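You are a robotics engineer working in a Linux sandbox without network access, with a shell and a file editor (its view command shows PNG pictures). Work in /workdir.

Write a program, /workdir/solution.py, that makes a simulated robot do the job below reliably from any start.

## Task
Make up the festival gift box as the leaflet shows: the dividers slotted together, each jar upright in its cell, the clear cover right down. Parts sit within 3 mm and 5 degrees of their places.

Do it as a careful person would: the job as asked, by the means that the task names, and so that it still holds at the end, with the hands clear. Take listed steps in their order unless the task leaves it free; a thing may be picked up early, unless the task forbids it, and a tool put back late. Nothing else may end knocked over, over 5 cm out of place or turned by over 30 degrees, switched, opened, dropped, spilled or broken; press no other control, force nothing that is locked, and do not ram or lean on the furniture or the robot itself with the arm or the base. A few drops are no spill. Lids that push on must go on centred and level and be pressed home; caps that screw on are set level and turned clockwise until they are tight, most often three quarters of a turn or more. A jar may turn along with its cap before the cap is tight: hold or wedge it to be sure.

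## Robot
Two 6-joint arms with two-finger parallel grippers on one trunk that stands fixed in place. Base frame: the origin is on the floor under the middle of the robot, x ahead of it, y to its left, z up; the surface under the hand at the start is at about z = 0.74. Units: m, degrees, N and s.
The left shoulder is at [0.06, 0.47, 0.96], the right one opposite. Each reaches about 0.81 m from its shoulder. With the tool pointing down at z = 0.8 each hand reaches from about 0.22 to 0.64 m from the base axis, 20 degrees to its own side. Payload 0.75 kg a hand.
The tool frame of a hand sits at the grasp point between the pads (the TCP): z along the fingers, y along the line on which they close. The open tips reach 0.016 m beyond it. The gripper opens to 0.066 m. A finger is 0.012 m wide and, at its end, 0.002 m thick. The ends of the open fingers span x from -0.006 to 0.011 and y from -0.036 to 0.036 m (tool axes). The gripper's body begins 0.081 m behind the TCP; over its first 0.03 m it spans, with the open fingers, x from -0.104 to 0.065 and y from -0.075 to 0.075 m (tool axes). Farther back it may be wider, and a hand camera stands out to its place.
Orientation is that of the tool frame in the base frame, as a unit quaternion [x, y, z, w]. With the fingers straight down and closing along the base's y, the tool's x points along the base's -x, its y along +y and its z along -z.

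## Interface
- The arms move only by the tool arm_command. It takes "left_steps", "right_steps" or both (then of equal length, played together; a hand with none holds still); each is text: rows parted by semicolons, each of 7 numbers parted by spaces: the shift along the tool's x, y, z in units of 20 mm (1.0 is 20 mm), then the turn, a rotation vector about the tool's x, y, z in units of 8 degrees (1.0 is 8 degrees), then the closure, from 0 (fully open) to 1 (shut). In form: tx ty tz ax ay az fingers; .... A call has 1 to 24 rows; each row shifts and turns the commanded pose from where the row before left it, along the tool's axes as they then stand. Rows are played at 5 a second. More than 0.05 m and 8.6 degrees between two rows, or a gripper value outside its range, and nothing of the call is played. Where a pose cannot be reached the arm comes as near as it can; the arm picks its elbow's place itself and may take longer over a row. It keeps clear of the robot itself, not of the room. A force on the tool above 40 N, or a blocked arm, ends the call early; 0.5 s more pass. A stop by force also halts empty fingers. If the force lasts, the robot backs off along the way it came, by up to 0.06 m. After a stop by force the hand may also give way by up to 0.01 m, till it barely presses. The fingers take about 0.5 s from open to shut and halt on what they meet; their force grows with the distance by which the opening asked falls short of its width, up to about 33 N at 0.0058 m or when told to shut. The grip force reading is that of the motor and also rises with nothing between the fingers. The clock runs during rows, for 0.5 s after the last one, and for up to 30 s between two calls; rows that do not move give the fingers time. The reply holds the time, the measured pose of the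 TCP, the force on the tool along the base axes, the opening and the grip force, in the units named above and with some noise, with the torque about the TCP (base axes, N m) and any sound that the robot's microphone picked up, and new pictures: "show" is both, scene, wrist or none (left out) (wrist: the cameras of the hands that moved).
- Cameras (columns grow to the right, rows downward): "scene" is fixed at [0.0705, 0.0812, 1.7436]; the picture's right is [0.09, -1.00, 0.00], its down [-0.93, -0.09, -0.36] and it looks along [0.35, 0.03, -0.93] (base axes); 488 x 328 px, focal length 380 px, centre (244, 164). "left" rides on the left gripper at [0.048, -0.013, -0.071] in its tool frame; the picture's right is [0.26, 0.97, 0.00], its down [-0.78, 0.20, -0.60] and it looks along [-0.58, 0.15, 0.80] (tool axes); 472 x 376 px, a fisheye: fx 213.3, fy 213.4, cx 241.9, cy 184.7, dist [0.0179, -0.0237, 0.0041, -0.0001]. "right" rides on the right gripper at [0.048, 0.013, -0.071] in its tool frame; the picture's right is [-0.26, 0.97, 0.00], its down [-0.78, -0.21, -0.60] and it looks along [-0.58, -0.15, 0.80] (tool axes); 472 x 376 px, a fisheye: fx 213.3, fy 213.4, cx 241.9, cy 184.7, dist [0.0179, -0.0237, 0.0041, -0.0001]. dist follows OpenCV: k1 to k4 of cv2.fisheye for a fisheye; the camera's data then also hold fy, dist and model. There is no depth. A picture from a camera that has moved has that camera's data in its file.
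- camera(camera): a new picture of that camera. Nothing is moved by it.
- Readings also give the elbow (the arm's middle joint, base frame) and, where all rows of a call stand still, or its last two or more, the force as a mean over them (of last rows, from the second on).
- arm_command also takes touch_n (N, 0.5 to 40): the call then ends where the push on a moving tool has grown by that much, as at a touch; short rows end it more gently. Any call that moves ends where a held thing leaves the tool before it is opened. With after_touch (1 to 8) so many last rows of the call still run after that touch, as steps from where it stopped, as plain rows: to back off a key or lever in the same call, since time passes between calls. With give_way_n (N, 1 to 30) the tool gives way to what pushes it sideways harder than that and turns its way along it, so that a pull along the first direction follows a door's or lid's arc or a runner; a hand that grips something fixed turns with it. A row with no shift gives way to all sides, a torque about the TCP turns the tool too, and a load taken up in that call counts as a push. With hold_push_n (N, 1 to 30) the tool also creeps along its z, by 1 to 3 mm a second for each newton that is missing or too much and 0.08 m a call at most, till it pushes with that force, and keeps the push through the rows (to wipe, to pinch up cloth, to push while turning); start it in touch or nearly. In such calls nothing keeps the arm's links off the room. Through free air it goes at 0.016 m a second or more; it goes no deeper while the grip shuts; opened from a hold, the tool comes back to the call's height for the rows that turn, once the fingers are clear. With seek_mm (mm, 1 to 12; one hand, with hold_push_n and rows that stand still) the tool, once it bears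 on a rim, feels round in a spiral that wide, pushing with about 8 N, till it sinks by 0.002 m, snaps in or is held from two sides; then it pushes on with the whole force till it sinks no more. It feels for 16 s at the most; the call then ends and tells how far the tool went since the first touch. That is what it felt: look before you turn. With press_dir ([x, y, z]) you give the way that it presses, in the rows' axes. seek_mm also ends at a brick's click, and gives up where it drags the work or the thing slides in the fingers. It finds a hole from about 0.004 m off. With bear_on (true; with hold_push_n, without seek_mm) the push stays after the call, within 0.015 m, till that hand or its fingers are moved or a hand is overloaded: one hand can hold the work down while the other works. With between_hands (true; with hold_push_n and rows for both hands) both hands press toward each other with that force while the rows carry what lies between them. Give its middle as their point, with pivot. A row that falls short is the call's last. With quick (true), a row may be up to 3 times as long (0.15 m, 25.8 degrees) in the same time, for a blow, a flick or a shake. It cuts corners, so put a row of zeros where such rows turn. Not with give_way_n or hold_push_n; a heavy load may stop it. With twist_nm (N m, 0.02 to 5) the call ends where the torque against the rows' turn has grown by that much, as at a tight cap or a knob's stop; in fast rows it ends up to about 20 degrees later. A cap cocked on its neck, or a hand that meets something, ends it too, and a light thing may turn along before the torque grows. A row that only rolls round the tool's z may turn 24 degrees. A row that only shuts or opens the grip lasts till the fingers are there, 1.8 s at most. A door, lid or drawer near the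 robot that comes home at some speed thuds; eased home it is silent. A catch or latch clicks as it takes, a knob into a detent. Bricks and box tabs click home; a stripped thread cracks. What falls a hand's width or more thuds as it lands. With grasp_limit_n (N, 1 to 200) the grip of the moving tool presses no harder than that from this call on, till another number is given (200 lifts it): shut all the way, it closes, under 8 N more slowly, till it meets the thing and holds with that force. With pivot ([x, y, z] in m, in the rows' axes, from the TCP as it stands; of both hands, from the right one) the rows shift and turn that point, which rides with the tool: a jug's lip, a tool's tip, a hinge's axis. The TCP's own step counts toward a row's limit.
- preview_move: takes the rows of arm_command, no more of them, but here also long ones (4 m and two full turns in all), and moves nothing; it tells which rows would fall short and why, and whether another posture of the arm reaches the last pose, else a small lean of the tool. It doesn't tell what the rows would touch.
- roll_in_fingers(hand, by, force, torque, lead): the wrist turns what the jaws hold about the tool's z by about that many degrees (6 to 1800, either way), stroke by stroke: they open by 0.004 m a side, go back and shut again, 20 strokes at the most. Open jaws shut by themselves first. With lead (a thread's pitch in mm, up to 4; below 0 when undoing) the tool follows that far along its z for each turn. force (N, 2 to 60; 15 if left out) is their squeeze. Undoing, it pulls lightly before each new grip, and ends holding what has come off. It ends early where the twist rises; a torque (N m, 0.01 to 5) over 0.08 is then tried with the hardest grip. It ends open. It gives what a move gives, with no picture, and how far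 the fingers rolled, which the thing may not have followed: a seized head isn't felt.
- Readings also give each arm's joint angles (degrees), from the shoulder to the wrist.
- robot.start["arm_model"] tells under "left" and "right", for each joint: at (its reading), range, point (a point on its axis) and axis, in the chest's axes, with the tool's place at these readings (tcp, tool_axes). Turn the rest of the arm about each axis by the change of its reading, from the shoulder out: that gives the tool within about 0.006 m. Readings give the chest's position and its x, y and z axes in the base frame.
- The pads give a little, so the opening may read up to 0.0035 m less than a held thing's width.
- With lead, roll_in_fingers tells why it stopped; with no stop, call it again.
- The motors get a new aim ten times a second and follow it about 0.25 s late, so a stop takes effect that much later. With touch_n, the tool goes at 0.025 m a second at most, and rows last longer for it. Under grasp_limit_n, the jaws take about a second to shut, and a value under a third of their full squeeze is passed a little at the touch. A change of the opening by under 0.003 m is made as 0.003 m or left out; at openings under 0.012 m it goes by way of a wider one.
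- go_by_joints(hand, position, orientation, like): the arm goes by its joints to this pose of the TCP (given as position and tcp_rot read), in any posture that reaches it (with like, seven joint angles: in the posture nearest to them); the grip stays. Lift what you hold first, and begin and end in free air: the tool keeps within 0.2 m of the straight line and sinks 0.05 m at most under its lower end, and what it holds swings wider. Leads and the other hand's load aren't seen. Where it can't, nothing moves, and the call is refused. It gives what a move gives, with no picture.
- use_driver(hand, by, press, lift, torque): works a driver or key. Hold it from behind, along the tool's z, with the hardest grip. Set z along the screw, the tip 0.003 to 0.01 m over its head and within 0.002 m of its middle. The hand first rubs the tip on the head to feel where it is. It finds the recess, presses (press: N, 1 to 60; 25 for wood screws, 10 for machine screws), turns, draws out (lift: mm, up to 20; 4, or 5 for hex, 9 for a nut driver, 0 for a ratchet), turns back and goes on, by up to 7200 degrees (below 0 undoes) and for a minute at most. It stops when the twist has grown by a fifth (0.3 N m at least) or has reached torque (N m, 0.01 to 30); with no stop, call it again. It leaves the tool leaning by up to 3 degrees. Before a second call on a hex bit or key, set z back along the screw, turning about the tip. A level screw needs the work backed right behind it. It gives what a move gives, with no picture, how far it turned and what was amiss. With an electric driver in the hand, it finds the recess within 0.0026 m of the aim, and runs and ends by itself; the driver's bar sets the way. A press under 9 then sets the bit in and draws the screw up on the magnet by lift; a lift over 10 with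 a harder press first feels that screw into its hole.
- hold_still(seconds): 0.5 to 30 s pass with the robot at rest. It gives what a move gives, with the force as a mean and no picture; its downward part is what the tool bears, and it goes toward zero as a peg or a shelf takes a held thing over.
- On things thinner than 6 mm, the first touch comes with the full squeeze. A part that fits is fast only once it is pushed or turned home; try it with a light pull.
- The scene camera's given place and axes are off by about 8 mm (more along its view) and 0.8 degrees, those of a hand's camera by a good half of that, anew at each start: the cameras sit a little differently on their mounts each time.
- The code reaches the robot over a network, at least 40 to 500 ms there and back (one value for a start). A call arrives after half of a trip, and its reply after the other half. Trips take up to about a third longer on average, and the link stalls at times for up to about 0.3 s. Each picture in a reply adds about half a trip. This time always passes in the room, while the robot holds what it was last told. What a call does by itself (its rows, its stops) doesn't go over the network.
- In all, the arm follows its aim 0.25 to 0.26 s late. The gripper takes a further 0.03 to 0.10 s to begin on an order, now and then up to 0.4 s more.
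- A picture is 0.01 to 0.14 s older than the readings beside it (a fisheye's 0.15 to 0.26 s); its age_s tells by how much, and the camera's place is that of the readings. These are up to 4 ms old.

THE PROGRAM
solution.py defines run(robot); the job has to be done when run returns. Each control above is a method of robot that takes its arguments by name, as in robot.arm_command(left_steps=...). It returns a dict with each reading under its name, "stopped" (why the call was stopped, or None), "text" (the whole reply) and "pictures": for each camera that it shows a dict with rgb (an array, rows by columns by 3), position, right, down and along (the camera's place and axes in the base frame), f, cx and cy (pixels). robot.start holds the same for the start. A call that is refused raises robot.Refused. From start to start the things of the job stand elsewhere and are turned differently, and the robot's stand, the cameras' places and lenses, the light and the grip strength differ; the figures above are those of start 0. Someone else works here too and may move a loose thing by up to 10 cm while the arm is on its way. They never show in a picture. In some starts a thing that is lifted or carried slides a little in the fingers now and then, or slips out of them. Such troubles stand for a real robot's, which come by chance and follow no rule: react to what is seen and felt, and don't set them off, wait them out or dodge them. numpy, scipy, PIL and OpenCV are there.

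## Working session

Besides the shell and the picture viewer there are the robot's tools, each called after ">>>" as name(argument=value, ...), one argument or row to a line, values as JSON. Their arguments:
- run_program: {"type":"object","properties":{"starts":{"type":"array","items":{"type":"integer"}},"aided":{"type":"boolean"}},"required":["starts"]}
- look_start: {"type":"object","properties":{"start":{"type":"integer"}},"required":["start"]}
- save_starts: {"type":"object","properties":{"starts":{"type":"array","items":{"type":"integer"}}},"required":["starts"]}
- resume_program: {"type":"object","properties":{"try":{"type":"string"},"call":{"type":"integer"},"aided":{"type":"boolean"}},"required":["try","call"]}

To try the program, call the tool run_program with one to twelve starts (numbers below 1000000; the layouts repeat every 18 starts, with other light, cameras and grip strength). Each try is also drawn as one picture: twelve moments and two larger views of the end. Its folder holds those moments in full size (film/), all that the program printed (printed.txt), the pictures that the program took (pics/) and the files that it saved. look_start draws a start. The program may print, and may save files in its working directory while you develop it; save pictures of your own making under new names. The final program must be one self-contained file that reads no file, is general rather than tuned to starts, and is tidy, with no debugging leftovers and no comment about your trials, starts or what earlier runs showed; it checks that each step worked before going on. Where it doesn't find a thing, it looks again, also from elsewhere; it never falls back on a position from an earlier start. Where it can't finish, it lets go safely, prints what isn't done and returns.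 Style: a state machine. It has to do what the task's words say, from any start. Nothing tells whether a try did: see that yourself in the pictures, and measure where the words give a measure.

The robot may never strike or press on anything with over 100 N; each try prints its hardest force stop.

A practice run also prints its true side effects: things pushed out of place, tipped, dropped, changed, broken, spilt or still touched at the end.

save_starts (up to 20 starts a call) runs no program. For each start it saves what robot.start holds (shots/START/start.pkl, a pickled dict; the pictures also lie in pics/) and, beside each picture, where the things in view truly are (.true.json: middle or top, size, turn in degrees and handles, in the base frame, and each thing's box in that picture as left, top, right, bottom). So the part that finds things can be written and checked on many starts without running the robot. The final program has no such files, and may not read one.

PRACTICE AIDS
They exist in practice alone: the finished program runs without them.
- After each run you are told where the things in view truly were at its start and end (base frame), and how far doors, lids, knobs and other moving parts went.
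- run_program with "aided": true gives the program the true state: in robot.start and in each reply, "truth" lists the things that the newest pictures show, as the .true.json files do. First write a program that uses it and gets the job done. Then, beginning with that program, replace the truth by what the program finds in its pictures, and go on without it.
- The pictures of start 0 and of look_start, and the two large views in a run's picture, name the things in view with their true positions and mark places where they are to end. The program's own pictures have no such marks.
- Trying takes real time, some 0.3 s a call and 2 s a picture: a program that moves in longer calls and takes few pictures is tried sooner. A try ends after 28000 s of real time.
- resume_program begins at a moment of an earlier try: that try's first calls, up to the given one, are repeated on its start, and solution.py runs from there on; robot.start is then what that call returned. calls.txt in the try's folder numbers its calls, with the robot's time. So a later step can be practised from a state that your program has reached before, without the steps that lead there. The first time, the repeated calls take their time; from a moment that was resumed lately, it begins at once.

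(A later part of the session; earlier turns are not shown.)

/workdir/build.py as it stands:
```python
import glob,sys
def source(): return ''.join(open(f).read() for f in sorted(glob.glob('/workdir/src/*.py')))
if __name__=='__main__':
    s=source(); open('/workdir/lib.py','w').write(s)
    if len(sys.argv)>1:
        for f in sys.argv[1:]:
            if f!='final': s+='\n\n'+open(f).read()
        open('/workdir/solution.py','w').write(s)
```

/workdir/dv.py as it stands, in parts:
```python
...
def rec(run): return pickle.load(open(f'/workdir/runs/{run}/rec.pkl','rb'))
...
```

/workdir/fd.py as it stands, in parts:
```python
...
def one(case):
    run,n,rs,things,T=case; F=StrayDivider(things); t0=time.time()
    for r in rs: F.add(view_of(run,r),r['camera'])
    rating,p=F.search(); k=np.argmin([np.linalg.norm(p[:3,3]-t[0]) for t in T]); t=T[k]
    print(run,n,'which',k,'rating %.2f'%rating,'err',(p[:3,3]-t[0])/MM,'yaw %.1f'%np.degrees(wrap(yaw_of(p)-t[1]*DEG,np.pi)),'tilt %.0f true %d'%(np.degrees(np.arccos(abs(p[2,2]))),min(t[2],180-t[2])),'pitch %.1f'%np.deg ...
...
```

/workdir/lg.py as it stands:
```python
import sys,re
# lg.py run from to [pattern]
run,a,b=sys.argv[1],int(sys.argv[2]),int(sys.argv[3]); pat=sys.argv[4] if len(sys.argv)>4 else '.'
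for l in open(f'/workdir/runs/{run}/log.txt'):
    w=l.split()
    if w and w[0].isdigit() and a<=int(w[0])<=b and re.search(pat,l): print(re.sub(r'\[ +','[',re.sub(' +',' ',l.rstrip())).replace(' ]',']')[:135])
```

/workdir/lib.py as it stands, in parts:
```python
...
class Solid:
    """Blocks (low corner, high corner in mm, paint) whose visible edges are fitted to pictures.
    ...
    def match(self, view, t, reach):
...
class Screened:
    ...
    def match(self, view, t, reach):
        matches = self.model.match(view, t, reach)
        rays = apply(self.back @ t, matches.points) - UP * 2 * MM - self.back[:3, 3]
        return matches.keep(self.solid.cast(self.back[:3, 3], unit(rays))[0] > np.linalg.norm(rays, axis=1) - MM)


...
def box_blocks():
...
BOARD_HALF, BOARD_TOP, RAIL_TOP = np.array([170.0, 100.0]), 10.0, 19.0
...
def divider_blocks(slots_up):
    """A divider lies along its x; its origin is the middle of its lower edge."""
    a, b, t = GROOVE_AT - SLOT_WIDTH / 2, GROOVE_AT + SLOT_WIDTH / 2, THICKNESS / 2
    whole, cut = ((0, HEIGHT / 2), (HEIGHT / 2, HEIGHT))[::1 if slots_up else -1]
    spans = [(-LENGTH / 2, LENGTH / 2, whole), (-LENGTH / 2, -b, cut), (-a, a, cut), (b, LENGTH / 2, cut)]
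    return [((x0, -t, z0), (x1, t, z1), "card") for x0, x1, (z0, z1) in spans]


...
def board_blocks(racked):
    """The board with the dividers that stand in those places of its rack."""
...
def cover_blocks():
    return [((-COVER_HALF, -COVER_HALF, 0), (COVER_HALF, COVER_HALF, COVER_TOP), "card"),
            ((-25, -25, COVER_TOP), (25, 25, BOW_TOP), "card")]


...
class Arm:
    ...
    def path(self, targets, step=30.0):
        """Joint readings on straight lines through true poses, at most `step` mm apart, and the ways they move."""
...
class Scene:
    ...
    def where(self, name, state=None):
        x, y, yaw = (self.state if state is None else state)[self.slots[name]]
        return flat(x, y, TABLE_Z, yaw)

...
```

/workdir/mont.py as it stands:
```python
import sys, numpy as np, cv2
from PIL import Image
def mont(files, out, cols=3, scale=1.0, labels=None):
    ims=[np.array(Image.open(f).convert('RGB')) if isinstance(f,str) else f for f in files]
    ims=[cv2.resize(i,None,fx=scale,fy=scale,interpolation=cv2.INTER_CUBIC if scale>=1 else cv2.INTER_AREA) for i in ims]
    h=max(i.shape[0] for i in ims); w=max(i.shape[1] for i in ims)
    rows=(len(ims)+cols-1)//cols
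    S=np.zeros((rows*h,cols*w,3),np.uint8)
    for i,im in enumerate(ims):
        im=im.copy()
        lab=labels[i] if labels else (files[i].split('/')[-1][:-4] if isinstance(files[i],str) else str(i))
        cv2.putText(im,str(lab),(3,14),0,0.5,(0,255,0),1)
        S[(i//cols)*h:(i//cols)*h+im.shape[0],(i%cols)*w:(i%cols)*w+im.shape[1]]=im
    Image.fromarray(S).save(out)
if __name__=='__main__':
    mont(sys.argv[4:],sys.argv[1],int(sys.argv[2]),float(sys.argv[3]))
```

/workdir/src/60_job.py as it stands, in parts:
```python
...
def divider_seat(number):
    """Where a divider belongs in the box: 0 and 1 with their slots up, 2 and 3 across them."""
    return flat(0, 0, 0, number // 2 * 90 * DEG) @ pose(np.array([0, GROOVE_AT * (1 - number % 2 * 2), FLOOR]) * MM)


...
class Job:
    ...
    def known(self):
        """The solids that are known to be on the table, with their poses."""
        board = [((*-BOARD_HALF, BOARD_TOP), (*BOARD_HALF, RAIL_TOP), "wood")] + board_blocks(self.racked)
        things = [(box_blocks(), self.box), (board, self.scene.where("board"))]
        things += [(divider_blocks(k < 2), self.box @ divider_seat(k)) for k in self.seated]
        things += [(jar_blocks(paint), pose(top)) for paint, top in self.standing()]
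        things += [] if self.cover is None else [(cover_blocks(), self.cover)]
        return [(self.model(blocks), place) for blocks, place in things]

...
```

>>> run_program(
  starts=[212,213,214,215,216,217],
  aided=true,
)

```text
start 212: the program ran to its end; ended at 322 s after 144 calls; force stops 0; side effects: none; picture: runs/030_start212/film.png
truly, at the start (base frame, m): gift box middle [0.493, 0.009, 0.757], turned -91.0 degrees; card divider middle [0.268, -0.236, 0.764], turned -86.0 degrees; card divider middle [0.302, -0.233, 0.764], turned -86.0 degrees; card divider middle [0.337, -0.231, 0.764], turned -86.0 degrees; card divider middle [0.372, -0.228, 0.764], turned -86.0 degrees; aloo sev jar middle [0.402, 0.293, 0.77], turned -115.0 degrees; ratlami sev jar middle [0.471, 0.361, 0.77], turned -78.0 degrees; aloo sev jar middle [0.335, 0.361, 0.77], turned -91.0 degrees; ratlami sev jar middle [0.334, 0.225, 0.77], turned -104.0 degrees; gathiya jar middle [0.469, 0.213, 0.77], turned -82.0 degrees; ratlami sev jar middle [0.47, 0.293, 0.77], turned -80.0 degrees; aloo sev jar middle [0.334, 0.293, 0.77], turned -93.0 degrees; ratlami sev jar middle [0.402, 0.225, 0.77], turned -106.0 degrees; aloo sev jar middle [0.403, 0.361, 0.77], turned -69.0 degrees; clear cover middle [0.54, -0.306, 0.787], turned 88.0 degrees; divider board middle [0.417, -0.225, 0.749], turned -86.0 degrees
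truly, at the end (base frame, m): gift box middle [0.333, 0.039, 0.757], turned -89.0 degrees; card divider middle [0.268, -0.235, 0.764], turned -86.0 degrees; card divider middle [0.332, 0.065, 0.759], turned -179.0 degrees; card divider middle [0.337, -0.231, 0.764], turned -86.0 degrees; card divider middle [0.372, -0.228, 0.764], turned -86.0 degrees; aloo sev jar middle [0.402, 0.293, 0.77], turned -115.0 degrees; ratlami sev jar middle [0.471, 0.361, 0.77], turned -78.0 degrees; aloo sev jar middle [0.335, 0.361, 0.77], turned -91.0 degrees; ratlami sev jar middle [0.334, 0.225, 0.77], turned -104.0 degrees; gathiya jar middle [0.469, 0.213, 0.77], turned -82.0 degrees; ratlami sev jar middle [0.47, 0.293, 0.77], turned -80.0 degrees; aloo sev jar middle [0.334, 0.293, 0.77], turned -93.0 degrees; ratlami sev jar middle [0.402, 0.225, 0.77], turned -106.0 degrees; aloo sev jar middle [0.403, 0.361, 0.77], turned -69.0 degrees; clear cover middle [0.54, -0.306, 0.787], turned 88.0 degrees; jar tray middle [0.402, 0.293, 0.746], turned -90.0 degrees
Setback: test drop
Setback: a divider has fallen flat
Setback: a thing is not where it was
Setback: a thing is not where it was
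Setback: a divider has fallen flat
Setback: a divider has fallen flat
Not done: divider 2 is not seated; divider 3 is not seated; divider 4 is not seated; the pink jar is not in its place in cell (0, 0); the orange jar is not in its place in cell (0, -1); the orange jar is not in its place in cell (1, 0); the orange jar is not in its place in cell (-1, 0); the orange jar is not in its place in cell (0, 1); the blue jar is not in its place in cell (1, -1); the blue jar is not in its place in cell (-1, -1); the blue jar is not in its place in cell (1, 1); the blue jar is not in its place in cell (-1, 1); the cover is not right down
real 404 cpu 70

start 213: the program ran to its end; ended at 373 s after 156 calls; force stops 0; side effects: none; picture: runs/030_start213/film.png
truly, at the start (base frame, m): gift box middle [0.517, 0.046, 0.757], turned -86.0 degrees; card divider middle [0.335, -0.219, 0.764], turned -95.0 degrees; card divider middle [0.37, -0.222, 0.764], turned -95.0 degrees; card divider middle [0.404, -0.224, 0.764], turned -95.0 degrees; card divider middle [0.439, -0.227, 0.764], turned -95.0 degrees; aloo sev jar middle [0.466, 0.291, 0.77], turned -118.0 degrees; ratlami sev jar middle [0.538, 0.355, 0.77], turned -81.0 degrees; aloo sev jar middle [0.402, 0.363, 0.77], turned -94.0 degrees; ratlami sev jar middle [0.394, 0.227, 0.77], turned -107.0 degrees; gathiya jar middle [0.53, 0.219, 0.77], turned -70.0 degrees; ratlami sev jar middle [0.534, 0.287, 0.77], turned -83.0 degrees; aloo sev jar middle [0.398, 0.295, 0.77], turned -96.0 degrees; ratlami sev jar middle [0.462, 0.223, 0.77], turned -109.0 degrees; aloo sev jar middle [0.47, 0.359, 0.77], turned -72.0 degrees; clear cover middle [0.557, -0.236, 0.789], turned -95.0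 degrees; jar tray middle [0.466, 0.291, 0.746], turned -93.0 degrees
truly, at the end (base frame, m): gift box middle [0.406, 0.036, 0.757], turned -82.0 degrees; card divider middle [0.335, -0.201, 0.769], turned -95.0 degrees; card divider middle [0.403, 0.062, 0.759], turned -172.0 degrees; card divider middle [0.404, -0.224, 0.764], turned -95.0 degrees; card divider middle [0.439, -0.227, 0.764], turned -95.0 degrees; aloo sev jar middle [0.466, 0.291, 0.77], turned -118.0 degrees; ratlami sev jar middle [0.538, 0.355, 0.77], turned -81.0 degrees; aloo sev jar middle [0.402, 0.363, 0.77], turned -94.0 degrees; ratlami sev jar middle [0.394, 0.227, 0.77], turned -107.0 degrees; gathiya jar middle [0.53, 0.219, 0.77], turned -70.0 degrees; ratlami sev jar middle [0.534, 0.287, 0.77], turned -83.0 degrees; aloo sev jar middle [0.398, 0.295, 0.77], turned -96.0 degrees; ratlami sev jar middle [0.462, 0.223, 0.77], turned -109.0 degrees; aloo sev jar middle [0.47, 0.359, 0.77], turned -72.0 degrees; clear cover middle [0.556, -0.237, 0.789], turned -95.0 degrees; jar tray middle [0.466, 0.291, 0.746], turned -93.0 degrees
Setback: test drop
Setback: a divider has fallen flat
Setback: a thing is not where it was
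Setback: a thing is not where it was
Setback: a divider has fallen flat
Setback: a divider has fallen flat
Not done: divider 2 is not seated; divider 3 is not seated; divider 4 is not seated; the pink jar is not in its place in cell (0, 0); the orange jar is not in its place in cell (0, -1); the orange jar is not in its place in cell (1, 0); the orange jar is not in its place in cell (-1, 0); the orange jar is not in its place in cell (0, 1); the blue jar is not in its place in cell (1, -1); the blue jar is not in its place in cell (-1, -1); the blue jar is not in its place in cell (1, 1); the blue jar is not in its place in cell (-1, 1); the cover is not right down
real 459 cpu 73

start 214: the program ran to its end; ended at 440 s after 234 calls; force stops 0; side effects: none; picture: runs/030_start214/film.png
truly, at the start (base frame, m): gift box middle [0.495, 0.09, 0.757], turned -21.0 degrees; card divider middle [0.277, -0.181, 0.764], turned -86.0 degrees; card divider middle [0.312, -0.179, 0.764], turned -86.0 degrees; card divider middle [0.347, -0.176, 0.764], turned -86.0 degrees; card divider middle [0.382, -0.174, 0.764], turned -86.0 degrees; aloo sev jar middle [0.389, 0.353, 0.77], turned -113.0 degrees; ratlami sev jar middle [0.455, 0.422, 0.77], turned -76.0 degrees; aloo sev jar middle [0.319, 0.419, 0.77], turned -89.0 degrees; ratlami sev jar middle [0.323, 0.283, 0.77], turned -102.0 degrees; gathiya jar middle [0.459, 0.287, 0.77], turned -65.0 degrees; ratlami sev jar middle [0.457, 0.354, 0.77], turned -78.0 degrees; aloo sev jar middle [0.321, 0.351, 0.77], turned -91.0 degrees; ratlami sev jar middle [0.391, 0.285, 0.77], turned -104.0 degrees; aloo sev jar middle [0.387, 0.421, 0.77], turned -67.0 degrees; clear cover middle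 [0.525, -0.238, 0.788], turned 90.0 degrees; divider board middle [0.427, -0.171, 0.749], turned -86.0 degrees
truly, at the end (base frame, m): gift box middle [0.355, 0.051, 0.757], turned 7.0 degrees; card divider middle [0.351, 0.077, 0.759], turned -173.0 degrees; card divider middle [0.358, 0.024, 0.759], turned -173.0 degrees; card divider middle [0.328, 0.048, 0.759], turned -83.0 degrees; card divider middle [0.381, -0.175, 0.764], turned -86.0 degrees; aloo sev jar middle [0.389, 0.353, 0.77], turned -113.0 degrees; ratlami sev jar middle [0.455, 0.422, 0.77], turned -76.0 degrees; aloo sev jar middle [0.319, 0.419, 0.77], turned -89.0 degrees; ratlami sev jar middle [0.323, 0.283, 0.77], turned -102.0 degrees; gathiya jar middle [0.459, 0.287, 0.77], turned -65.0 degrees; ratlami sev jar middle [0.457, 0.354, 0.77], turned -78.0 degrees; aloo sev jar middle [0.321, 0.351, 0.77], turned -91.0 degrees; ratlami sev jar middle [0.391, 0.285, 0.77], turned -104.0 degrees; aloo sev jar middle [0.387, 0.421, 0.77], turned -67.0 degrees; clear cover middle [0.524, -0.238, 0.788], turned 90.0 degrees; jar tray middle [0.389, 0.353, 0.746], turned -88.0 degrees
Setback: test drop
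Setback: test drop
Setback: test drop
Setback: test drop
Setback: a divider has fallen flat
Setback: a divider has fallen flat
Setback: a divider has fallen flat
Not done: divider 4 is not seated; the pink jar is not in its place in cell (0, 0); the orange jar is not in its place in cell (0, -1); the orange jar is not in its place in cell (1, 0); the orange jar is not in its place in cell (-1, 0); the orange jar is not in its place in cell (0, 1); the blue jar is not in its place in cell (1, -1); the blue jar is not in its place in cell (-1, -1); the blue jar is not in its place in cell (1, 1); the blue jar is not in its place in cell (-1, 1); the cover is not right down
real 581 cpu 77

start 215: the program ran to its end; ended at 336 s after 143 calls; force stops 0; side effects: none; picture: runs/030_start215/film.png
truly, at the start (base frame, m): gift box middle [0.514, 0.08, 0.757], turned -5.0 degrees; card divider middle [0.331, -0.16, 0.764], turned -90.0 degrees; card divider middle [0.366, -0.16, 0.764], turned -90.0 degrees; card divider middle [0.401, -0.16, 0.764], turned -90.0 degrees; card divider middle [0.436, -0.16, 0.764], turned -90.0 degrees; aloo sev jar middle [0.465, 0.334, 0.77], turned -109.0 degrees; ratlami sev jar middle [0.525, 0.409, 0.77], turned -72.0 degrees; aloo sev jar middle [0.39, 0.394, 0.77], turned -85.0 degrees; ratlami sev jar middle [0.405, 0.258, 0.77], turned -98.0 degrees; gathiya jar middle [0.54, 0.274, 0.77], turned -61.0 degrees; ratlami sev jar middle [0.533, 0.341, 0.77], turned -74.0 degrees; aloo sev jar middle [0.397, 0.326, 0.77], turned -87.0 degrees; ratlami sev jar middle [0.473, 0.266, 0.77], turned -100.0 degrees; aloo sev jar middle [0.457, 0.401, 0.77], turned -63.0 degrees; clear cover middle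 [0.554, -0.16, 0.789], turned -90.0 degrees; divider board middle [0.481, -0.16, 0.749], turned -90.0 degrees
truly, at the end (base frame, m): gift box middle [0.423, 0.077, 0.757], turned -1.0 degrees; card divider middle [0.332, -0.16, 0.764], turned -90.0 degrees; card divider middle [0.423, 0.103, 0.759], turned -1.0 degrees; card divider middle [0.402, -0.16, 0.764], turned -90.0 degrees; card divider middle [0.437, -0.16, 0.764], turned -90.0 degrees; aloo sev jar middle [0.465, 0.334, 0.77], turned -109.0 degrees; ratlami sev jar middle [0.525, 0.409, 0.77], turned -72.0 degrees; aloo sev jar middle [0.39, 0.394, 0.77], turned -85.0 degrees; ratlami sev jar middle [0.405, 0.258, 0.77], turned -98.0 degrees; gathiya jar middle [0.54, 0.274, 0.77], turned -61.0 degrees; ratlami sev jar middle [0.533, 0.341, 0.77], turned -74.0 degrees; aloo sev jar middle [0.397, 0.326, 0.77], turned -87.0 degrees; ratlami sev jar middle [0.473, 0.266, 0.77], turned -100.0 degrees; aloo sev jar middle [0.457, 0.401, 0.77], turned -63.0 degrees; clear cover middle [0.555, -0.16, 0.789], turned -90.0 degrees; jar tray middle [0.465, 0.334, 0.746], turned -84.0 degrees
Setback: test drop
Setback: a divider has fallen flat
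Setback: a thing is not where it was
Setback: a thing is not where it was
Setback: a divider has fallen flat
Setback: a divider has fallen flat
Not done: divider 2 is not seated; divider 3 is not seated; divider 4 is not seated; the pink jar is not in its place in cell (0, 0); the orange jar is not in its place in cell (0, -1); the orange jar is not in its place in cell (1, 0); the orange jar is not in its place in cell (-1, 0); the orange jar is not in its place in cell (0, 1); the blue jar is not in its place in cell (1, -1); the blue jar is not in its place in cell (-1, -1); the blue jar is not in its place in cell (1, 1); the blue jar is not in its place in cell (-1, 1); the cover is not right down
real 409 cpu 78

start 216: the program ran to its end; ended at 378 s after 156 calls; force stops 0; side effects: none; picture: runs/030_start216/film.png
truly, at the start (base frame, m): gift box middle [0.461, 0.048, 0.757], turned -90.0 degrees; card divider middle [0.281, -0.218, 0.764], turned -90.0 degrees; card divider middle [0.316, -0.218, 0.764], turned -90.0 degrees; card divider middle [0.351, -0.218, 0.764], turned -90.0 degrees; card divider middle [0.386, -0.218, 0.764], turned -90.0 degrees; aloo sev jar middle [0.392, 0.283, 0.77], turned -109.0 degrees; ratlami sev jar middle [0.453, 0.357, 0.77], turned -72.0 degrees; aloo sev jar middle [0.317, 0.344, 0.77], turned -85.0 degrees; ratlami sev jar middle [0.331, 0.209, 0.77], turned -98.0 degrees; gathiya jar middle [0.466, 0.222, 0.77], turned -61.0 degrees; ratlami sev jar middle [0.459, 0.29, 0.77], turned -74.0 degrees; aloo sev jar middle [0.324, 0.277, 0.77], turned -87.0 degrees; ratlami sev jar middle [0.398, 0.215, 0.77], turned -100.0 degrees; aloo sev jar middle [0.385, 0.351, 0.77], turned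 -63.0 degrees; clear cover middle [0.514, -0.223, 0.789], turned -173.0 degrees; jar tray middle [0.392, 0.283, 0.746], turned -84.0 degrees
truly, at the end (base frame, m): gift box middle [0.359, 0.052, 0.757], turned -83.0 degrees; card divider middle [0.281, -0.21, 0.769], turned -90.0 degrees; card divider middle [0.356, 0.079, 0.759], turned -173.0 degrees; card divider middle [0.351, -0.218, 0.764], turned -90.0 degrees; card divider middle [0.386, -0.218, 0.764], turned -90.0 degrees; aloo sev jar middle [0.392, 0.283, 0.77], turned -109.0 degrees; ratlami sev jar middle [0.453, 0.357, 0.77], turned -72.0 degrees; aloo sev jar middle [0.317, 0.344, 0.77], turned -85.0 degrees; ratlami sev jar middle [0.331, 0.209, 0.77], turned -98.0 degrees; gathiya jar middle [0.466, 0.222, 0.77], turned -61.0 degrees; ratlami sev jar middle [0.459, 0.29, 0.77], turned -74.0 degrees; aloo sev jar middle [0.324, 0.277, 0.77], turned -87.0 degrees; ratlami sev jar middle [0.398, 0.215, 0.77], turned -100.0 degrees; aloo sev jar middle [0.385, 0.351, 0.77], turned -63.0 degrees; clear cover middle [0.514, -0.223, 0.789], turned -173.0 degrees; jar tray middle [0.392, 0.283, 0.746], turned -84.0 degrees
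Setback: test drop
Setback: a divider has fallen flat
Setback: a thing is not where it was
Setback: a thing is not where it was
Setback: a divider has fallen flat
Setback: a divider has fallen flat
Not done: divider 2 is not seated; divider 3 is not seated; divider 4 is not seated; the pink jar is not in its place in cell (0, 0); the orange jar is not in its place in cell (0, -1); the orange jar is not in its place in cell (1, 0); the orange jar is not in its place in cell (-1, 0); the orange jar is not in its place in cell (0, 1); the blue jar is not in its place in cell (1, -1); the blue jar is not in its place in cell (-1, -1); the blue jar is not in its place in cell (1, 1); the blue jar is not in its place in cell (-1, 1); the cover is not right down
real 473 cpu 73

start 217: the program ran to its end; ended at 563 s after 237 calls; force stops 0; side effects: none; picture: runs/030_start217/film.png
truly, at the start (base frame, m): gift box middle [0.469, 0.044, 0.757], turned -90.0 degrees; card divider middle [0.285, -0.179, 0.764], turned -103.0 degrees; card divider middle [0.319, -0.186, 0.764], turned -103.0 degrees; card divider middle [0.353, -0.194, 0.764], turned -103.0 degrees; card divider middle [0.387, -0.202, 0.764], turned -103.0 degrees; aloo sev jar middle [0.421, 0.275, 0.77], turned -115.0 degrees; ratlami sev jar middle [0.489, 0.344, 0.77], turned -78.0 degrees; aloo sev jar middle [0.353, 0.343, 0.77], turned -91.0 degrees; ratlami sev jar middle [0.353, 0.207, 0.77], turned -104.0 degrees; gathiya jar middle [0.489, 0.208, 0.77], turned -67.0 degrees; ratlami sev jar middle [0.489, 0.276, 0.77], turned -80.0 degrees; aloo sev jar middle [0.353, 0.275, 0.77], turned -93.0 degrees; ratlami sev jar middle [0.421, 0.207, 0.77], turned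 -106.0 degrees; aloo sev jar middle [0.421, 0.343, 0.77], turned -69.0 degrees; clear cover middle [0.502, -0.228, 0.789], turned -103.0 degrees; jar tray middle [0.421, 0.275, 0.746], turned -90.0 degrees
truly, at the end (base frame, m): gift box middle [0.353, 0.036, 0.757], turned -83.0 degrees; card divider middle [0.35, 0.062, 0.759], turned -173.0 degrees; card divider middle [0.356, 0.01, 0.759], turned -173.0 degrees; card divider middle [0.353, -0.194, 0.764], turned -103.0 degrees; card divider middle [0.326, 0.033, 0.759], turned -83.0 degrees; aloo sev jar middle [0.421, 0.275, 0.77], turned -115.0 degrees; ratlami sev jar middle [0.489, 0.344, 0.77], turned -78.0 degrees; aloo sev jar middle [0.353, 0.343, 0.77], turned -91.0 degrees; ratlami sev jar middle [0.353, 0.207, 0.77], turned -104.0 degrees; gathiya jar middle [0.489, 0.208, 0.77], turned -67.0 degrees; ratlami sev jar middle [0.489, 0.276, 0.77], turned -80.0 degrees; aloo sev jar middle [0.353, 0.275, 0.77], turned -93.0 degrees; ratlami sev jar middle [0.421, 0.207, 0.77], turned -106.0 degrees; aloo sev jar middle [0.421, 0.343, 0.77], turned -69.0 degrees; clear cover middle [0.505, -0.228, 0.789], turned -102.0 degrees; jar tray middle [0.421, 0.275, 0.746], turned -90.0 degrees
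Setback: test drop
Setback: test drop
Setback: test drop
Setback: a divider has fallen flat
Setback: a divider has fallen flat
Setback: a divider has fallen flat
Setback: a divider has fallen flat
Not done: divider 4 is not seated; the pink jar is not in its place in cell (0, 0); the orange jar is not in its place in cell (0, -1); the orange jar is not in its place in cell (1, 0); the orange jar is not in its place in cell (-1, 0); the orange jar is not in its place in cell (0, 1); the blue jar is not in its place in cell (1, -1); the blue jar is not in its place in cell (-1, -1); the blue jar is not in its place in cell (1, 1); the blue jar is not in its place in cell (-1, 1); the cover is not right down
real 722 cpu 88
```

```bash
cd /workdir; for s in 212 213 214 215 216 217; do echo == $s; python3 lg.py 030_start$s 0 999 "DDROP|fallen|refined|TROUBLE|grip" | cut -c1-150 | head -16; done
```

```text
== 212
21 54 grip 7.7
36 86 grip 1.8
41 93 DDROP 0 [([0.268, -0.235, 0.764], -86.0, 4), ([0.302, -0.233, 0.764], -86.0, 0), ([0.337, -0.231, 0.764], -86.0, 180), ([0.372, -
42 94 TROUBLE test drop
57 133 fallen gold 1.0 [275.73 -239.09 756.99] [1. 0.06 -0.01]
57 133 fallen at [275.73 -239.09 756.99] [1. 0.06 -0.01]
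57 133 TROUBLE a divider has fallen flat
68 156 grip 1.8
105 210 TROUBLE a thing is not where it was
111 224 TROUBLE a thing is not where it was
122 250 fallen gold 0.96 [268.49 -245.52 755.19] [0.99 0.13 -0.02]
129 273 fallen gold 1.0 [271.07 -240.59 756.65] [1. 0.07 0.04]
129 273 fallen at [271.07 -240.59 756.65] [1. 0.07 0.04]
129 273 TROUBLE a divider has fallen flat
140 307 fallen gold 1.0 [273.92 -235.96 757.2] [1. 0.09 0.01]
140 307 fallen at [273.92 -235.96 757.2] [1. 0.09 0.01]
== 213
21 59 grip 7.7
35 92 grip 1.9
40 100 DDROP 0 [([0.335, -0.201, 0.769], -95.0, 5), ([0.37, -0.222, 0.764], -95.0, 0), ([0.404, -0.224, 0.764], -95.0, 180), ([0.439, -
41 102 TROUBLE test drop
56 143 fallen gold 1.0 [349.26 -204.69 757.78] [0.99 -0.1 0.06]
56 143 fallen at [349.26 -204.69 757.78] [0.99 -0.1 0.06]
56 143 TROUBLE a divider has fallen flat
67 168 grip 1.9
117 251 TROUBLE a thing is not where it was
123 266 TROUBLE a thing is not where it was
134 294 fallen gold 0.65 [334.67 -206.72 755.31] [1. -0.05 0.04]
141 320 fallen gold 1.0 [345.83 -205.67 757.72] [1. -0.09 0.02]
141 320 fallen at [345.83 -205.67 757.72] [1. -0.09 0.02]
141 320 TROUBLE a divider has fallen flat
152 356 fallen gold 1.0 [348.97 -202.15 757.94] [0.99 -0.12 0.05]
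152 356 fallen at [348.97 -202.15 757.94] [0.99 -0.12 0.05]
== 214
22 56 grip 7.5
38 90 grip 2.1
43 97 DDROP 0 [([0.275, -0.176, 0.773], -87.0, 6), ([0.312, -0.179, 0.764], -86.0, 0), ([0.347, -0.176, 0.764], -86.0, 180), ([0.382, -
44 98 TROUBLE test drop
88 161 grip 1.8
93 168 DDROP 1 [([0.352, 0.078, 0.759], -173.0, 0), ([0.314, -0.197, 0.769], -86.0, 4), ([0.347, -0.176, 0.764], -86.0, 180), ([0.382, 
94 169 TROUBLE test drop
135 228 grip 1.8
140 235 DDROP 2 [([0.352, 0.08, 0.759], -173.0, 0), ([0.358, 0.027, 0.759], -173.0, 0), ([0.347, -0.182, 0.769], -87.0, 177), ([0.381, 
141 236 TROUBLE test drop
179 291 grip 2.1
184 297 DDROP 3 [([0.351, 0.077, 0.759], -173.0, 0), ([0.358, 0.024, 0.759], -173.0, 0), ([0.328, 0.048, 0.759], -83.0, 180), ([0.381, 
185 299 TROUBLE test drop
201 337 fallen gold 1.0 [390.91 -183.15 757.58] [1. 0.06 0.03]
201 337 fallen at [390.91 -183.15 757.58] [1. 0.06 0.03]
201 337 TROUBLE a divider has fallen flat
== 215
22 57 grip 7.6
35 82 grip 1.8
40 88 DDROP 0 [([0.332, -0.16, 0.764], -90.0, 1), ([0.366, -0.16, 0.764], -90.0, 0), ([0.401, -0.16, 0.764], -90.0, 180), ([0.436, -0.1
41 90 TROUBLE test drop
58 134 fallen gold 1.0 [342.97 -153.74 757.43] [1. 0.02 0.]
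58 134 fallen at [342.97 -153.74 757.43] [1. 0.02 0.]
58 134 TROUBLE a divider has fallen flat
71 166 grip 2.0
105 222 TROUBLE a thing is not where it was
111 236 TROUBLE a thing is not where it was
122 262 fallen gold 0.91 [332.13 -163.56 756.3] [1. 0.07 0.03]
129 287 fallen gold 1.0 [342.17 -158.79 757.58] [1. -0.01 0.01]
129 287 fallen at [342.17 -158.79 757.58] [1. -0.01 0.01]
129 287 TROUBLE a divider has fallen flat
140 323 fallen gold 1.0 [344.99 -157.47 758.08] [1. 0.02 0.04]
140 323 fallen at [344.99 -157.47 758.08] [1. 0.02 0.04]
== 216
21 59 grip 7.7
35 92 grip 1.9
40 99 DDROP 0 [([0.282, -0.21, 0.769], -90.0, 3), ([0.316, -0.218, 0.764], -90.0, 0), ([0.351, -0.218, 0.764], -90.0, 180), ([0.386, -0
41 101 TROUBLE test drop
57 144 fallen gold 1.0 [281.9 -211.78 757.4] [1. -0.06 -0.]
57 144 fallen at [281.9 -211.78 757.4] [1. -0.06 -0.]
57 144 TROUBLE a divider has fallen flat
68 171 grip 2.0
117 254 TROUBLE a thing is not where it was
123 270 TROUBLE a thing is not where it was
134 298 fallen gold 0.83 [272.13 -222.61 754.3] [1. 0.01 0.08]
141 324 fallen gold 1.0 [277.94 -216.23 757.32] [1. -0.05 0.01]
141 324 fallen at [277.94 -216.23 757.32] [1. -0.05 0.01]
141 324 TROUBLE a divider has fallen flat
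152 361 fallen gold 1.0 [279.98 -213.64 756.64] [1. -0.05 0.01]
152 361 fallen at [279.98 -213.64 756.64] [1. -0.05 0.01]
== 217
23 67 grip 7.5
36 101 grip 2.0
41 110 DDROP 0 [([0.283, -0.184, 0.769], -103.0, 3), ([0.318, -0.186, 0.764], -103.0, 0), ([0.352, -0.194, 0.764], -103.0, 180), ([0.38
42 112 TROUBLE test drop
86 196 grip 2.0
91 204 DDROP 1 [([0.35, 0.066, 0.759], -173.0, 0), ([0.312, -0.202, 0.771], -102.0, 16), ([0.352, -0.194, 0.764], -103.0, 180), ([0.386
92 207 TROUBLE test drop
128 274 grip 1.8
133 282 DDROP 2 [([0.35, 0.065, 0.759], -173.0, 0), ([0.357, 0.013, 0.759], -172.0, 0), ([0.353, -0.194, 0.764], -103.0, 180), ([0.387,
134 285 TROUBLE test drop
149 328 fallen gold 1.0 [364.07 -192.57 757.62] [0.98 -0.2 0.09]
149 328 fallen at [364.07 -192.57 757.62] [0.98 -0.2 0.09]
149 328 TROUBLE a divider has fallen flat
162 360 grip 2.0
204 447 fallen gold 1.0 [365.15 -190.68 758.37] [0.98 -0.19 0.06]
204 447 fallen at [365.15 -190.68 758.37] [0.98 -0.19 0.06]
```

```bash
cd /workdir; cat pv.py dv.py | head -70; python3 pv.py 030_start212 3 1.0 53 55 57
```

```text
import sys
from dv import *
run,cols,sc=sys.argv[1],int(sys.argv[2]),float(sys.argv[3])
mont([np.array(Image.open(pic_file(run,int(c),'left')).convert('RGB')) for c in sys.argv[4:]],'v/a.png',cols,sc)
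from lib import *
import pickle,json,time,glob
from PIL import Image
from mont import mont
np.set_printoptions(suppress=True,precision=2,linewidth=170)
def big(v,sc=2): return cv2.resize(v.rgb.astype(np.uint8),None,fx=sc,fy=sc,interpolation=cv2.INTER_CUBIC)
def dots(im,px,col,sc=2,r=1):
    for q in (px+0.5)*sc-0.5:
        if np.abs(q).max()<1e4: cv2.circle(im,(int(round(q[0]*16)),int(round(q[1]*16))),int(r*12),col,-1,cv2.LINE_AA,4)
    return im
def show(v,fits,sc=2):
    im=big(v,sc)
    for f in fits if isinstance(fits,(list,tuple)) else [fits]:
        px=v.pixels(apply(f.pose,f.matches.points)); g=np.abs(f.errors)<0.8
        dots(im,px[g],(0,255,0),sc); dots(im,px[~g],(0,128,255),sc)
    return im
def truth(start,name):
    T={}
    for c in ['scene','left','right']:
        for t in json.load(open(f'/workdir/shots/{start%18}/pics/000_{c}.true.json'))['things']:
            if name in t['name']: T[tuple(t['centre'])]=t
    return [T[k] for k in sorted(T)]
class Fake:
    def __init__(s,start): s.start=start
def load(st): return pickle.load(open(f'/workdir/shots/{st}/start.pkl','rb'))
import lib
NOTES=[]
lib.note=lambda *a: NOTES.append(a)
U6=np.repeat([MM,DEG],3)
def xyy(t): return np.r_[t[:3,3]/MM,yaw_of(t)/DEG].round(1)
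def tpose(st,name,k=0):
    t=truth(st,name)[k]; return flat(*t['centre'][:2],0.74,t['yaw']*DEG)
def rec(run): return pickle.load(open(f'/workdir/runs/{run}/rec.pkl','rb'))
def pic_file(run,call,side):
    if call==0: return f'/workdir/runs/{run}/pics/000_{side}.png'
    calls=[int(l.split()[0]) for l in open(f'/workdir/runs/{run}/calls.txt') if 'camera' in l]
    files=sorted((f for f in glob.glob(f'/workdir/runs/{run}/pics/*.png') if '/000_' not in f),key=lambda f:int(f.split('/')[-1].split('_')[0]))
    return files[calls.index(call)]
def view_of(run,r):
    p=dict(r['meta']); p['rgb']=np.array(Image.open(pic_file(run,r['call'],r['side'])).convert('RGB')); return View(p,r['white'])
def show_rec(run,rs,sc=2):
    v=view_of(run,rs[0]); im=big(v,sc)
    for r in rs:
        px=v.pixels(apply(r['pose'],r['points'])); g=np.abs(r['errs'])<0.8
        dots(im,px[g],(0,255,0) if r['kind']!='held' else (0,255,255),sc); dots(im,px[~g],(0,64,255),sc)
    return imTraceback (most recent call last):
  File "/workdir/pv.py", line 4, in <module>
    mont([np.array(Image.open(pic_file(run,int(c),'left')).convert('RGB')) for c in sys.argv[4:]],'v/a.png',cols,sc)
                              ~~~~~~~~^^^^^^^^^^^^^^^^^^^
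  File "/workdir/dv.py", line 38, in pic_file
    return files[calls.index(call)]
                 ~~~~~~~~~~~^^^^^^
ValueError: 53 is not in list
```

View /workdir/v/a.png

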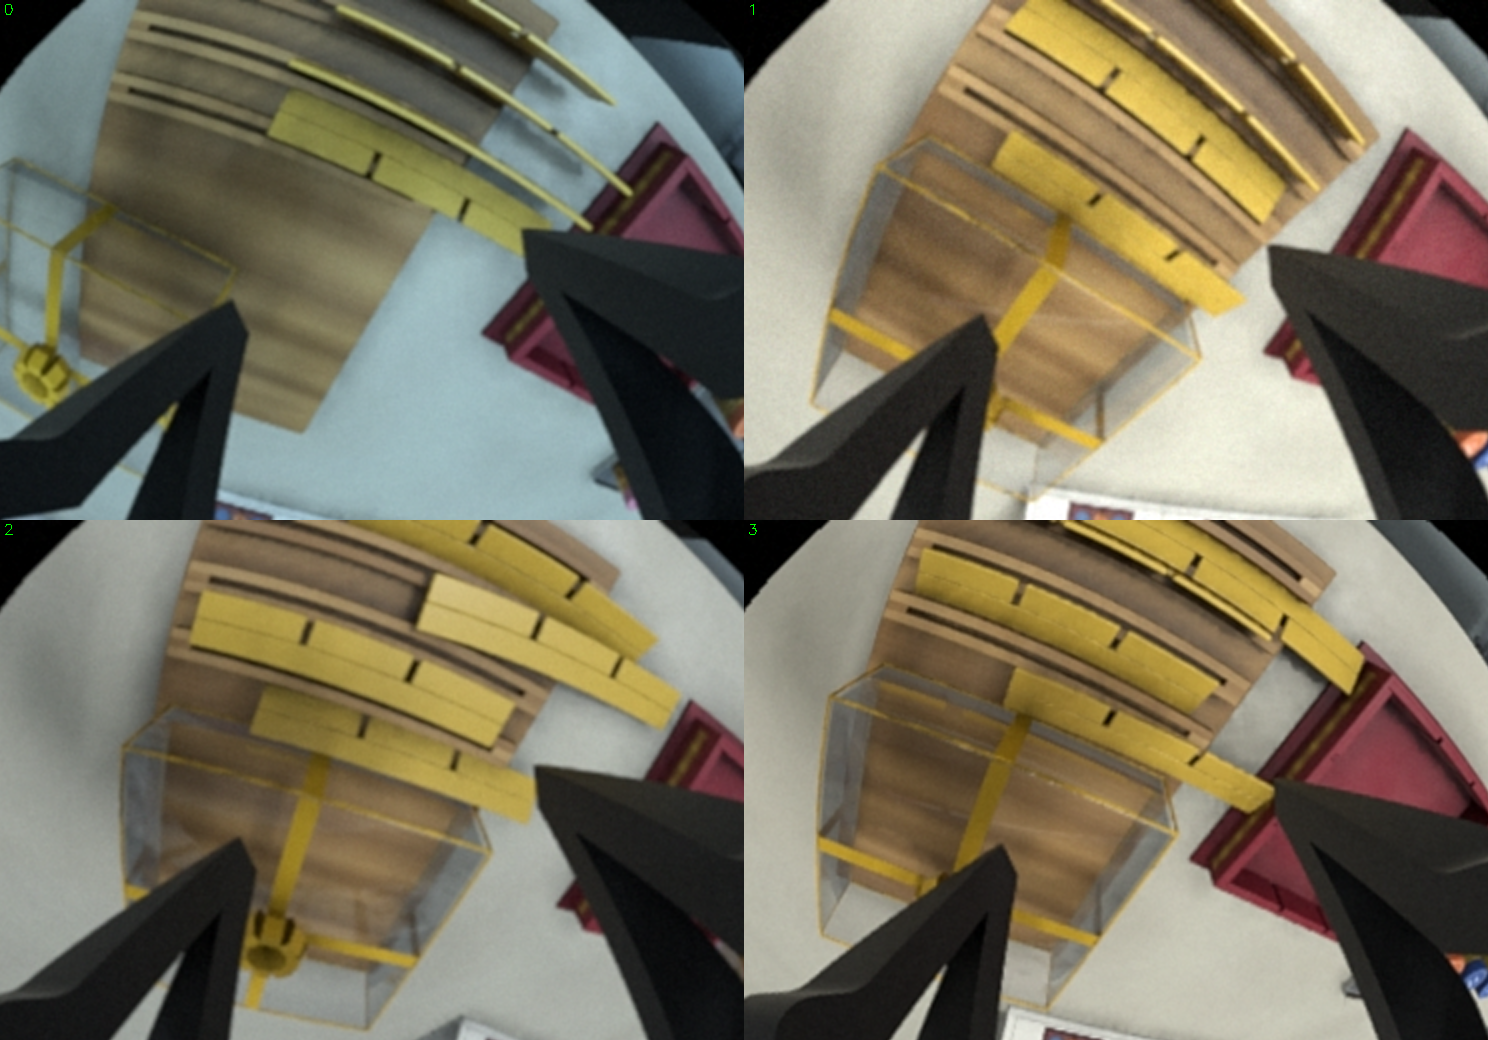

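```bash
cd /workdir; grep -n camera runs/030_start212/calls.txt | sed -n 14,24p | cut -c1-80; python3 lg.py 030_start212 42 57 "measure|see|fallen" | cut -c1-130; C=$(grep camera runs/030_start212/calls.txt | awk '$1>50 && $1<=57{print $1}'); python3 pv.py 030_start212 3 1.0 $C
```

```text
41:41 92.7 s camera
46:46 102.9 s camera
48:48 107.3 s camera
50:50 113.9 s camera
52:52 120.2 s camera
55:55 128.0 s camera
57:57 132.8 s camera
61:61 144.3 s camera
63:63 150.4 s camera
65:65 152.3 s camera
67:67 154.7 s camera
46 103 measure r Packed: sh 0.74 sup 221 sur 0.3 [0.23 0.11 -0.36 0.11 -0.02 -0.19] [336.2 34.8 739.6 -0.1]
46 103 measure r Solid:wood sh 0.80 sup 466 sur 0.7 [-0.58 -1.3 -0.62 0.07 0.21 0.09] [416. -231.5 739.4 3.5]
46 103 see r Cover: sh 0.57 sup 87 sur 1.7 [1.63 4.26 -3.97 2.56 1.87 -0.06] [541.8 -310.8 746. -3.]
46 103 see r Cover: sh 0.31 sup 48 sur 7.3 [5.73 0.09 -8.29 1.42 6.96 -1.1] [490.7 -317.4 776.7 -1.]
48 107 measure r Packed: sh 0.61 sup 273 sur 0.4 [0.51 0.29 -0.47 0.05 0.06 -0.07] [336.7 35. 739.5 -0.1]
48 107 measure r Solid:wood sh 0.76 sup 403 sur 2.0 [0.61 1.51 -0.53 -0.26 0.03 -0.11] [416.9 -229.8 739.5 3.4]
48 107 see r Cover: sh 0.78 sup 128 sur 2.4 [0.81 5.49 -3.93 2.44 1.99 3.] [541.4 -309.6 746.1 -3.]
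48 107 see r Cover: sh 0.31 sup 52 sur 8.4 [2.06 7.52 -7.23 2.86 7.14 1.17] [495. -320.1 777.8 -1.6]
50 114 measure r Packed: sh 0.72 sup 138 sur 0.5 [-0.54 0.66 -0.35 0.09 0.06 -0.04] [335.8 35.5 739.6 -0.1]
50 114 measure r Solid:wood sh 0.88 sup 554 sur 1.0 [-0.26 0.54 -0.42 -0.23 0.26 -0.11] [416.4 -229.9 739.6 3.4]
50 114 see r Cover: sh 0.58 sup 128 sur 2.7 [5.54 4.15 -4.22 2.52 1.71 3.07] [543.4 -311.4 745.8 -2.9]
50 114 see r Cover: sh 0.36 sup 74 sur 10.1 [7.05 3.13 -8.34 1.45 8.3 1.66] [484.8 -305.1 776.7 -4.2]
52 120 measure r Packed: sh 0.55 sup 297 sur 0.8 [0.92 0.04 -0.69 0.12 0.01 -0.2] [337.1 34.9 739.3 -0.2]
52 120 measure r Packed: sh 0.54 sup 296 sur 0.7 [1.84 4.64 -0.58 0.1 -0.01 2.58] [337.1 34.5 739.4 -0.4]
52 120 measure r Solid:wood sh 0.77 sup 475 sur 0.7 [-0.17 0.91 -0.44 -0.15 0.02 -0.01] [416.3 -229.5 739.6 3.4]
52 120 see r Cover: sh 0.73 sup 122 sur 2.4 [-0.07 5.04 -1.55 2.5 2.39 3.09] [538. -310. 748.5 -2.9]
52 120 see r Cover: sh 0.22 sup 38 sur 4.6 [5.32 5.44 -6.73 -4.39 -2.03 -2.5] [475.9 -347.7 778.3 -8.4]
55 128 measure r Packed: sh 0.71 sup 104 sur 0.3 [-0.2 0.72 -0.05 0.01 0.02 0.03] [336.2 35.9 739.9 -0.]
55 128 measure r Solid:wood sh 0.85 sup 577 sur 0.5 [0.64 0.32 -0.43 -0.1 0.04 -0.08] [417.3 -229.6 739.6 3.4]
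55 128 see r Cover: sh 0.28 sup 60 sur 2.0 [-2.82 -2.05 -4.89 2.38 1.95 -2.5] [547.2 -312.1 745.1 -2.5]
55 128 see r Cover: sh 0.16 sup 29 sur 1.2 [1.15 3.62 2.61 2.41 0.86 -1.69] [456.2 -291.4 787.6 -1.7]
57 133 measure r Packed: sh 0.77 sup 227 sur 0.3 [-0.04 0.5 0.36 0.12 -0. -0.03] [336.3 35.9 740.4 -0.1]
57 133 measure r Solid:wood sh 0.81 sup 471 sur 0.2 [-0.2 -0.48 0.13 -0.09 0.04 -0.] [416.7 -230.4 740.1 3.5]
57 133 see r Cover: sh 0.55 sup 82 sur 1.2 [0.2 2.28 -3.32 2.45 1.71 -0.07] [542.8 -310.2 746.7 -3.]
57 133 see r Cover: sh 0.27 sup 43 sur 7.0 [5.39 -0.88 -8.63 1.79 6.63 -1.52] [490.4 -315.9 776.4 -1.4]
57 133 fallen gold 1.0 [275.73 -239.09 756.99] [1. 0.06 -0.01]
57 133 fallen at [275.73 -239.09 756.99] [1. 0.06 -0.01]
57 133 TROUBLE a divider has fallen flat
```

View /workdir/v/a.png

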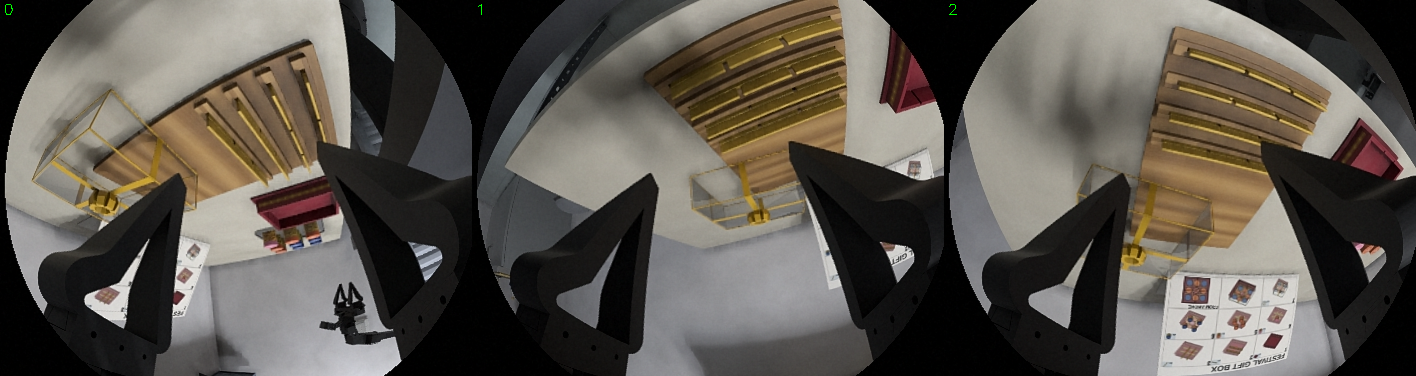

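```bash
cd /workdir; python3 - <<'EOF'
p='src/60_job.py'; s=open(p).read()
a='''        board = [((*-BOARD_HALF, BOARD_TOP), (*BOARD_HALF, RAIL_TOP), "wood")] + board_blocks(self.racked)
        things = [(box_blocks(), self.box), (board, self.scene.where("board"))]
'''
assert a in s
s=s.replace(a,'''        things = [(box_blocks(), self.box), (board_blocks(self.racked), self.scene.where("board"))]
''')
open(p,'w').write(s)
EOF
python3 build.py; sed -i 's/F.search()/F.search([])/' fd.py
cat > fd2.py <<'EOF'
import sys,re,os,ast
from dv import *
from fd import one
def cases(run):
    R=rec(run); by={}
    for r in R: by[r['call']]=r
    calls=sorted(by); out=[]; pend=None; seen=set()
    for l in open(f'runs/{run}/log.txt'):
        m=re.match(r'(\d+) \d+ DDROP (\d)',l)
        if m: pend=int(m[2])
        m=re.match(r'(\d+) \d+ fallen gold',l)
        if not m or pend is None: continue
        n,pend=pend,None
        c=int(m[1]); cs=[x for x in calls if x<=c][-3:]; old=[r for r in R if r['call']<=c]
        def last(kind):
            for r in old[::-1]:
                if r['model'].startswith(kind) and r['share']>0.5: return r['camera']@r['pose']
        board=last('Solid:wood'); T=[t for t in by[cs[-1]]['truth'] if 'card' in t['name']]
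        tb=[t for r in old for t in r['truth'] or [] if 'board' in t['name']][-1]; shift=board[:3,3]*[1,1,0]-np.r_[tb['centre'][:2],0]
        box=last('Packed')
        things=[(Solid(box_blocks()),box),(Solid(board_blocks(range(n+1,4))),board),(Solid(cover_blocks()),last('Cover'))]+[(Solid(divider_blocks(k<2)),box@divider_seat(k)) for k in range(n)]
        out.append((run,n,[by[x] for x in cs],things,[(np.array(t['centre'])+shift,t['yaw'],t['tilt']) for t in T]))
    return out
if __name__=='__main__':
    from multiprocessing import Pool
    C=[c for run in sorted(glob.glob('runs/030_*')) for c in cases(os.path.basename(run))]
    with Pool(2) as p: p.map(one,C)
EOF
OMP_NUM_THREADS=1 python3 fd2.py; for s in 214 217; do python3 lg.py 030_start$s 44 135 "fallen|refined|TROUBLE|grip|state" | cut -c1-120 | head -14; done
```

```text
030_start212 0 which 0 rating 1.00 err [  8.55   3.11 -15.21] yaw -0.5 tilt 90 true 4 pitch 0.4 4.9s
030_start213 0 which 0 rating 1.00 err [ 17.79  -2.47 -20.01] yaw -2.7 tilt 85 true 5 pitch 0.4 4.9s
030_start215 0 which 0 rating 0.64 err [ 1.03 -1.31  2.63] yaw 1.6 tilt 2 true 0 pitch 1.5 5.0s
030_start214 3 which 3 rating 1.00 err [ 14.51   2.61 -14.69] yaw -0.7 tilt 86 true 0 pitch 0.7 5.0s
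030_start216 0 which 0 rating 1.00 err [  8.53   2.94 -20.41] yaw -3.6 tilt 89 true 3 pitch 0.7 4.9s
030_start217 2 which 2 rating 0.74 err [-0.17 -0.13  3.05] yaw 0.4 tilt 5 true 0 pitch -1.0 4.9s
44 98 TROUBLE test drop
44 98 state recover
45 101 state seat_divider
79 147 state check_divider
80 147 state next_part
80 147 state fetch_divider
88 161 grip 1.8
89 163 state seat_divider
94 169 TROUBLE test drop
94 169 state recover
95 172 state seat_divider
126 214 state check_divider
127 214 state next_part
127 214 state fetch_divider
76 177 state check_divider
77 177 state next_part
77 177 state fetch_divider
86 196 grip 2.0
87 199 state seat_divider
92 207 TROUBLE test drop
92 207 state recover
93 211 state seat_divider
119 257 state check_divider
120 257 state next_part
120 257 state fetch_divider
128 274 grip 1.8
129 277 state seat_divider
134 285 TROUBLE test drop
```

```bash
cd /workdir; cat fj4.py; sed -n 1,60p fj3.py
```

```text
import sys
from fj3 import *
ims=[]
for a in sys.argv[1:]:
    run,call,p=a.split(':')
    c=[c for c in cases(run) if c[1][-1]['call']==int(call) and c[2][0]==p][0]
    F,row=one(c); print(row, c[5])
    ims+=overlay(F,pose(row[8]*MM,rot(unit(np.cross(UP,row[9]))*np.arccos(row[9][2]))),2)
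mont(ims,'v/a.png',6,1)
import sys,re,os
from dv import *
from fj import overlay
PAINT={'a':'blue','r':'orange','g':'pink'}
def cases(run):
    R=rec(run); by={}
    for r in R: by[r['call']]=r
    calls=sorted(by); out=[]
    for l in open(f'runs/{run}/log.txt'):
        m=re.match(r'(\d+) \d+ fallen (blue|orange|pink)',l)
        if not m: continue
        c=int(m[1]); cs=[x for x in calls if x<=c][-3:]; T={}
        old=[r for r in R if r['call']<=c]
        def last(kind):
            for r in old[::-1]:
                if r['model'].startswith(kind) and r['share']>0.5: return r['camera']@r['pose']
        for x in [x for x in calls if x<=c][-5:]:
            for t in by[x]['truth']:
                if 'jar' in t['name'] and 'tray' not in t['name']:
                    T={k:v for k,v in T.items() if np.linalg.norm(np.array(k)-t['centre'])>0.02}; T[tuple(t['centre'])]=t
        box=last('Packed'); 
        tb=[t for r in old for t in (r['truth'] or []) if 'gift' in t['name']][-1]; shift=box[:3,3]*[1,1,0]-np.r_[tb['centre'][:2],0]
        odd=[t for t in T.values() if t['tilt']>3 or t['centre'][2]>0.775]
        others=[(Solid(jar_blocks(PAINT[t['name'][0]])),pose(t['centre']+shift+UP*0.026)) for t in T.values() if t not in odd]
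        others+=[(Solid(divider_blocks(True)),box@divider_seat(k)) for k in range(4)]+[(Solid([((*-BOARD_HALF,0),(*BOARD_HALF,RAIL_TOP),'card')]),last('Solid:wood')),
          (Solid([((-COVER_HALF,-COVER_HALF,0),(COVER_HALF,COVER_HALF,COVER_TOP),'card'),((-25,-25,COVER_TOP),(25,25,BOW_TOP),'card')]),last('Cover')),(Solid(box_blocks()),box)]
        out.append((run,[by[x] for x in cs],m[2],None,others,[(np.array(t['centre'])+shift,t['tilt']) for t in odd]))
    return out
def one(case):
    run,rs,paint,box,others,odd=case
    F=FallenJar(paint,others)
    for r in rs: F.add(view_of(run,r),r['camera'])
    F.search(); n=NOTES[-1]; c,ax=n[4],n[5]
    d=min([(np.linalg.norm(c-p*1000),t) for p,t in odd],default=(999,0))
    near=min([np.linalg.norm((p-rs[-1]['camera'][:3,3])[:2])*1000 for p,t in odd],default=999)
    return F,(run[:3]+run[9:],rs[-1]['call'],paint[0],round(n[3],2),round(d[0]),round(np.degrees(np.arccos(ax[2]))),d[1],round(near),c.round(),ax)
def row(case): return one(case)[1]
if __name__=='__main__':
    from multiprocessing import Pool
    C=[]
    for run in sorted(glob.glob('runs/02[37]_*')):
        cs=cases(os.path.basename(run)); C+=cs[:int(sys.argv[1])]
    t0=time.time()
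    with Pool(2) as p: rows=p.map(row,C)
    pickle.dump(rows,open('fj3.pkl','wb')); print(len(rows),time.time()-t0)
    good=[r for r in rows if r[4]<12 and abs(r[5]-r[6])<20]
    print('good',len(good),np.sort([r[3] for r in good]))
    print('wrong ratings',np.sort([r[3] for r in rows if r[4]>=30])[::-1][:25])
    for r in rows:
        if r not in [] and not any(r is g for g in good) and (r[3]>0.45 or r[7]<120): print(*r[:9])
```

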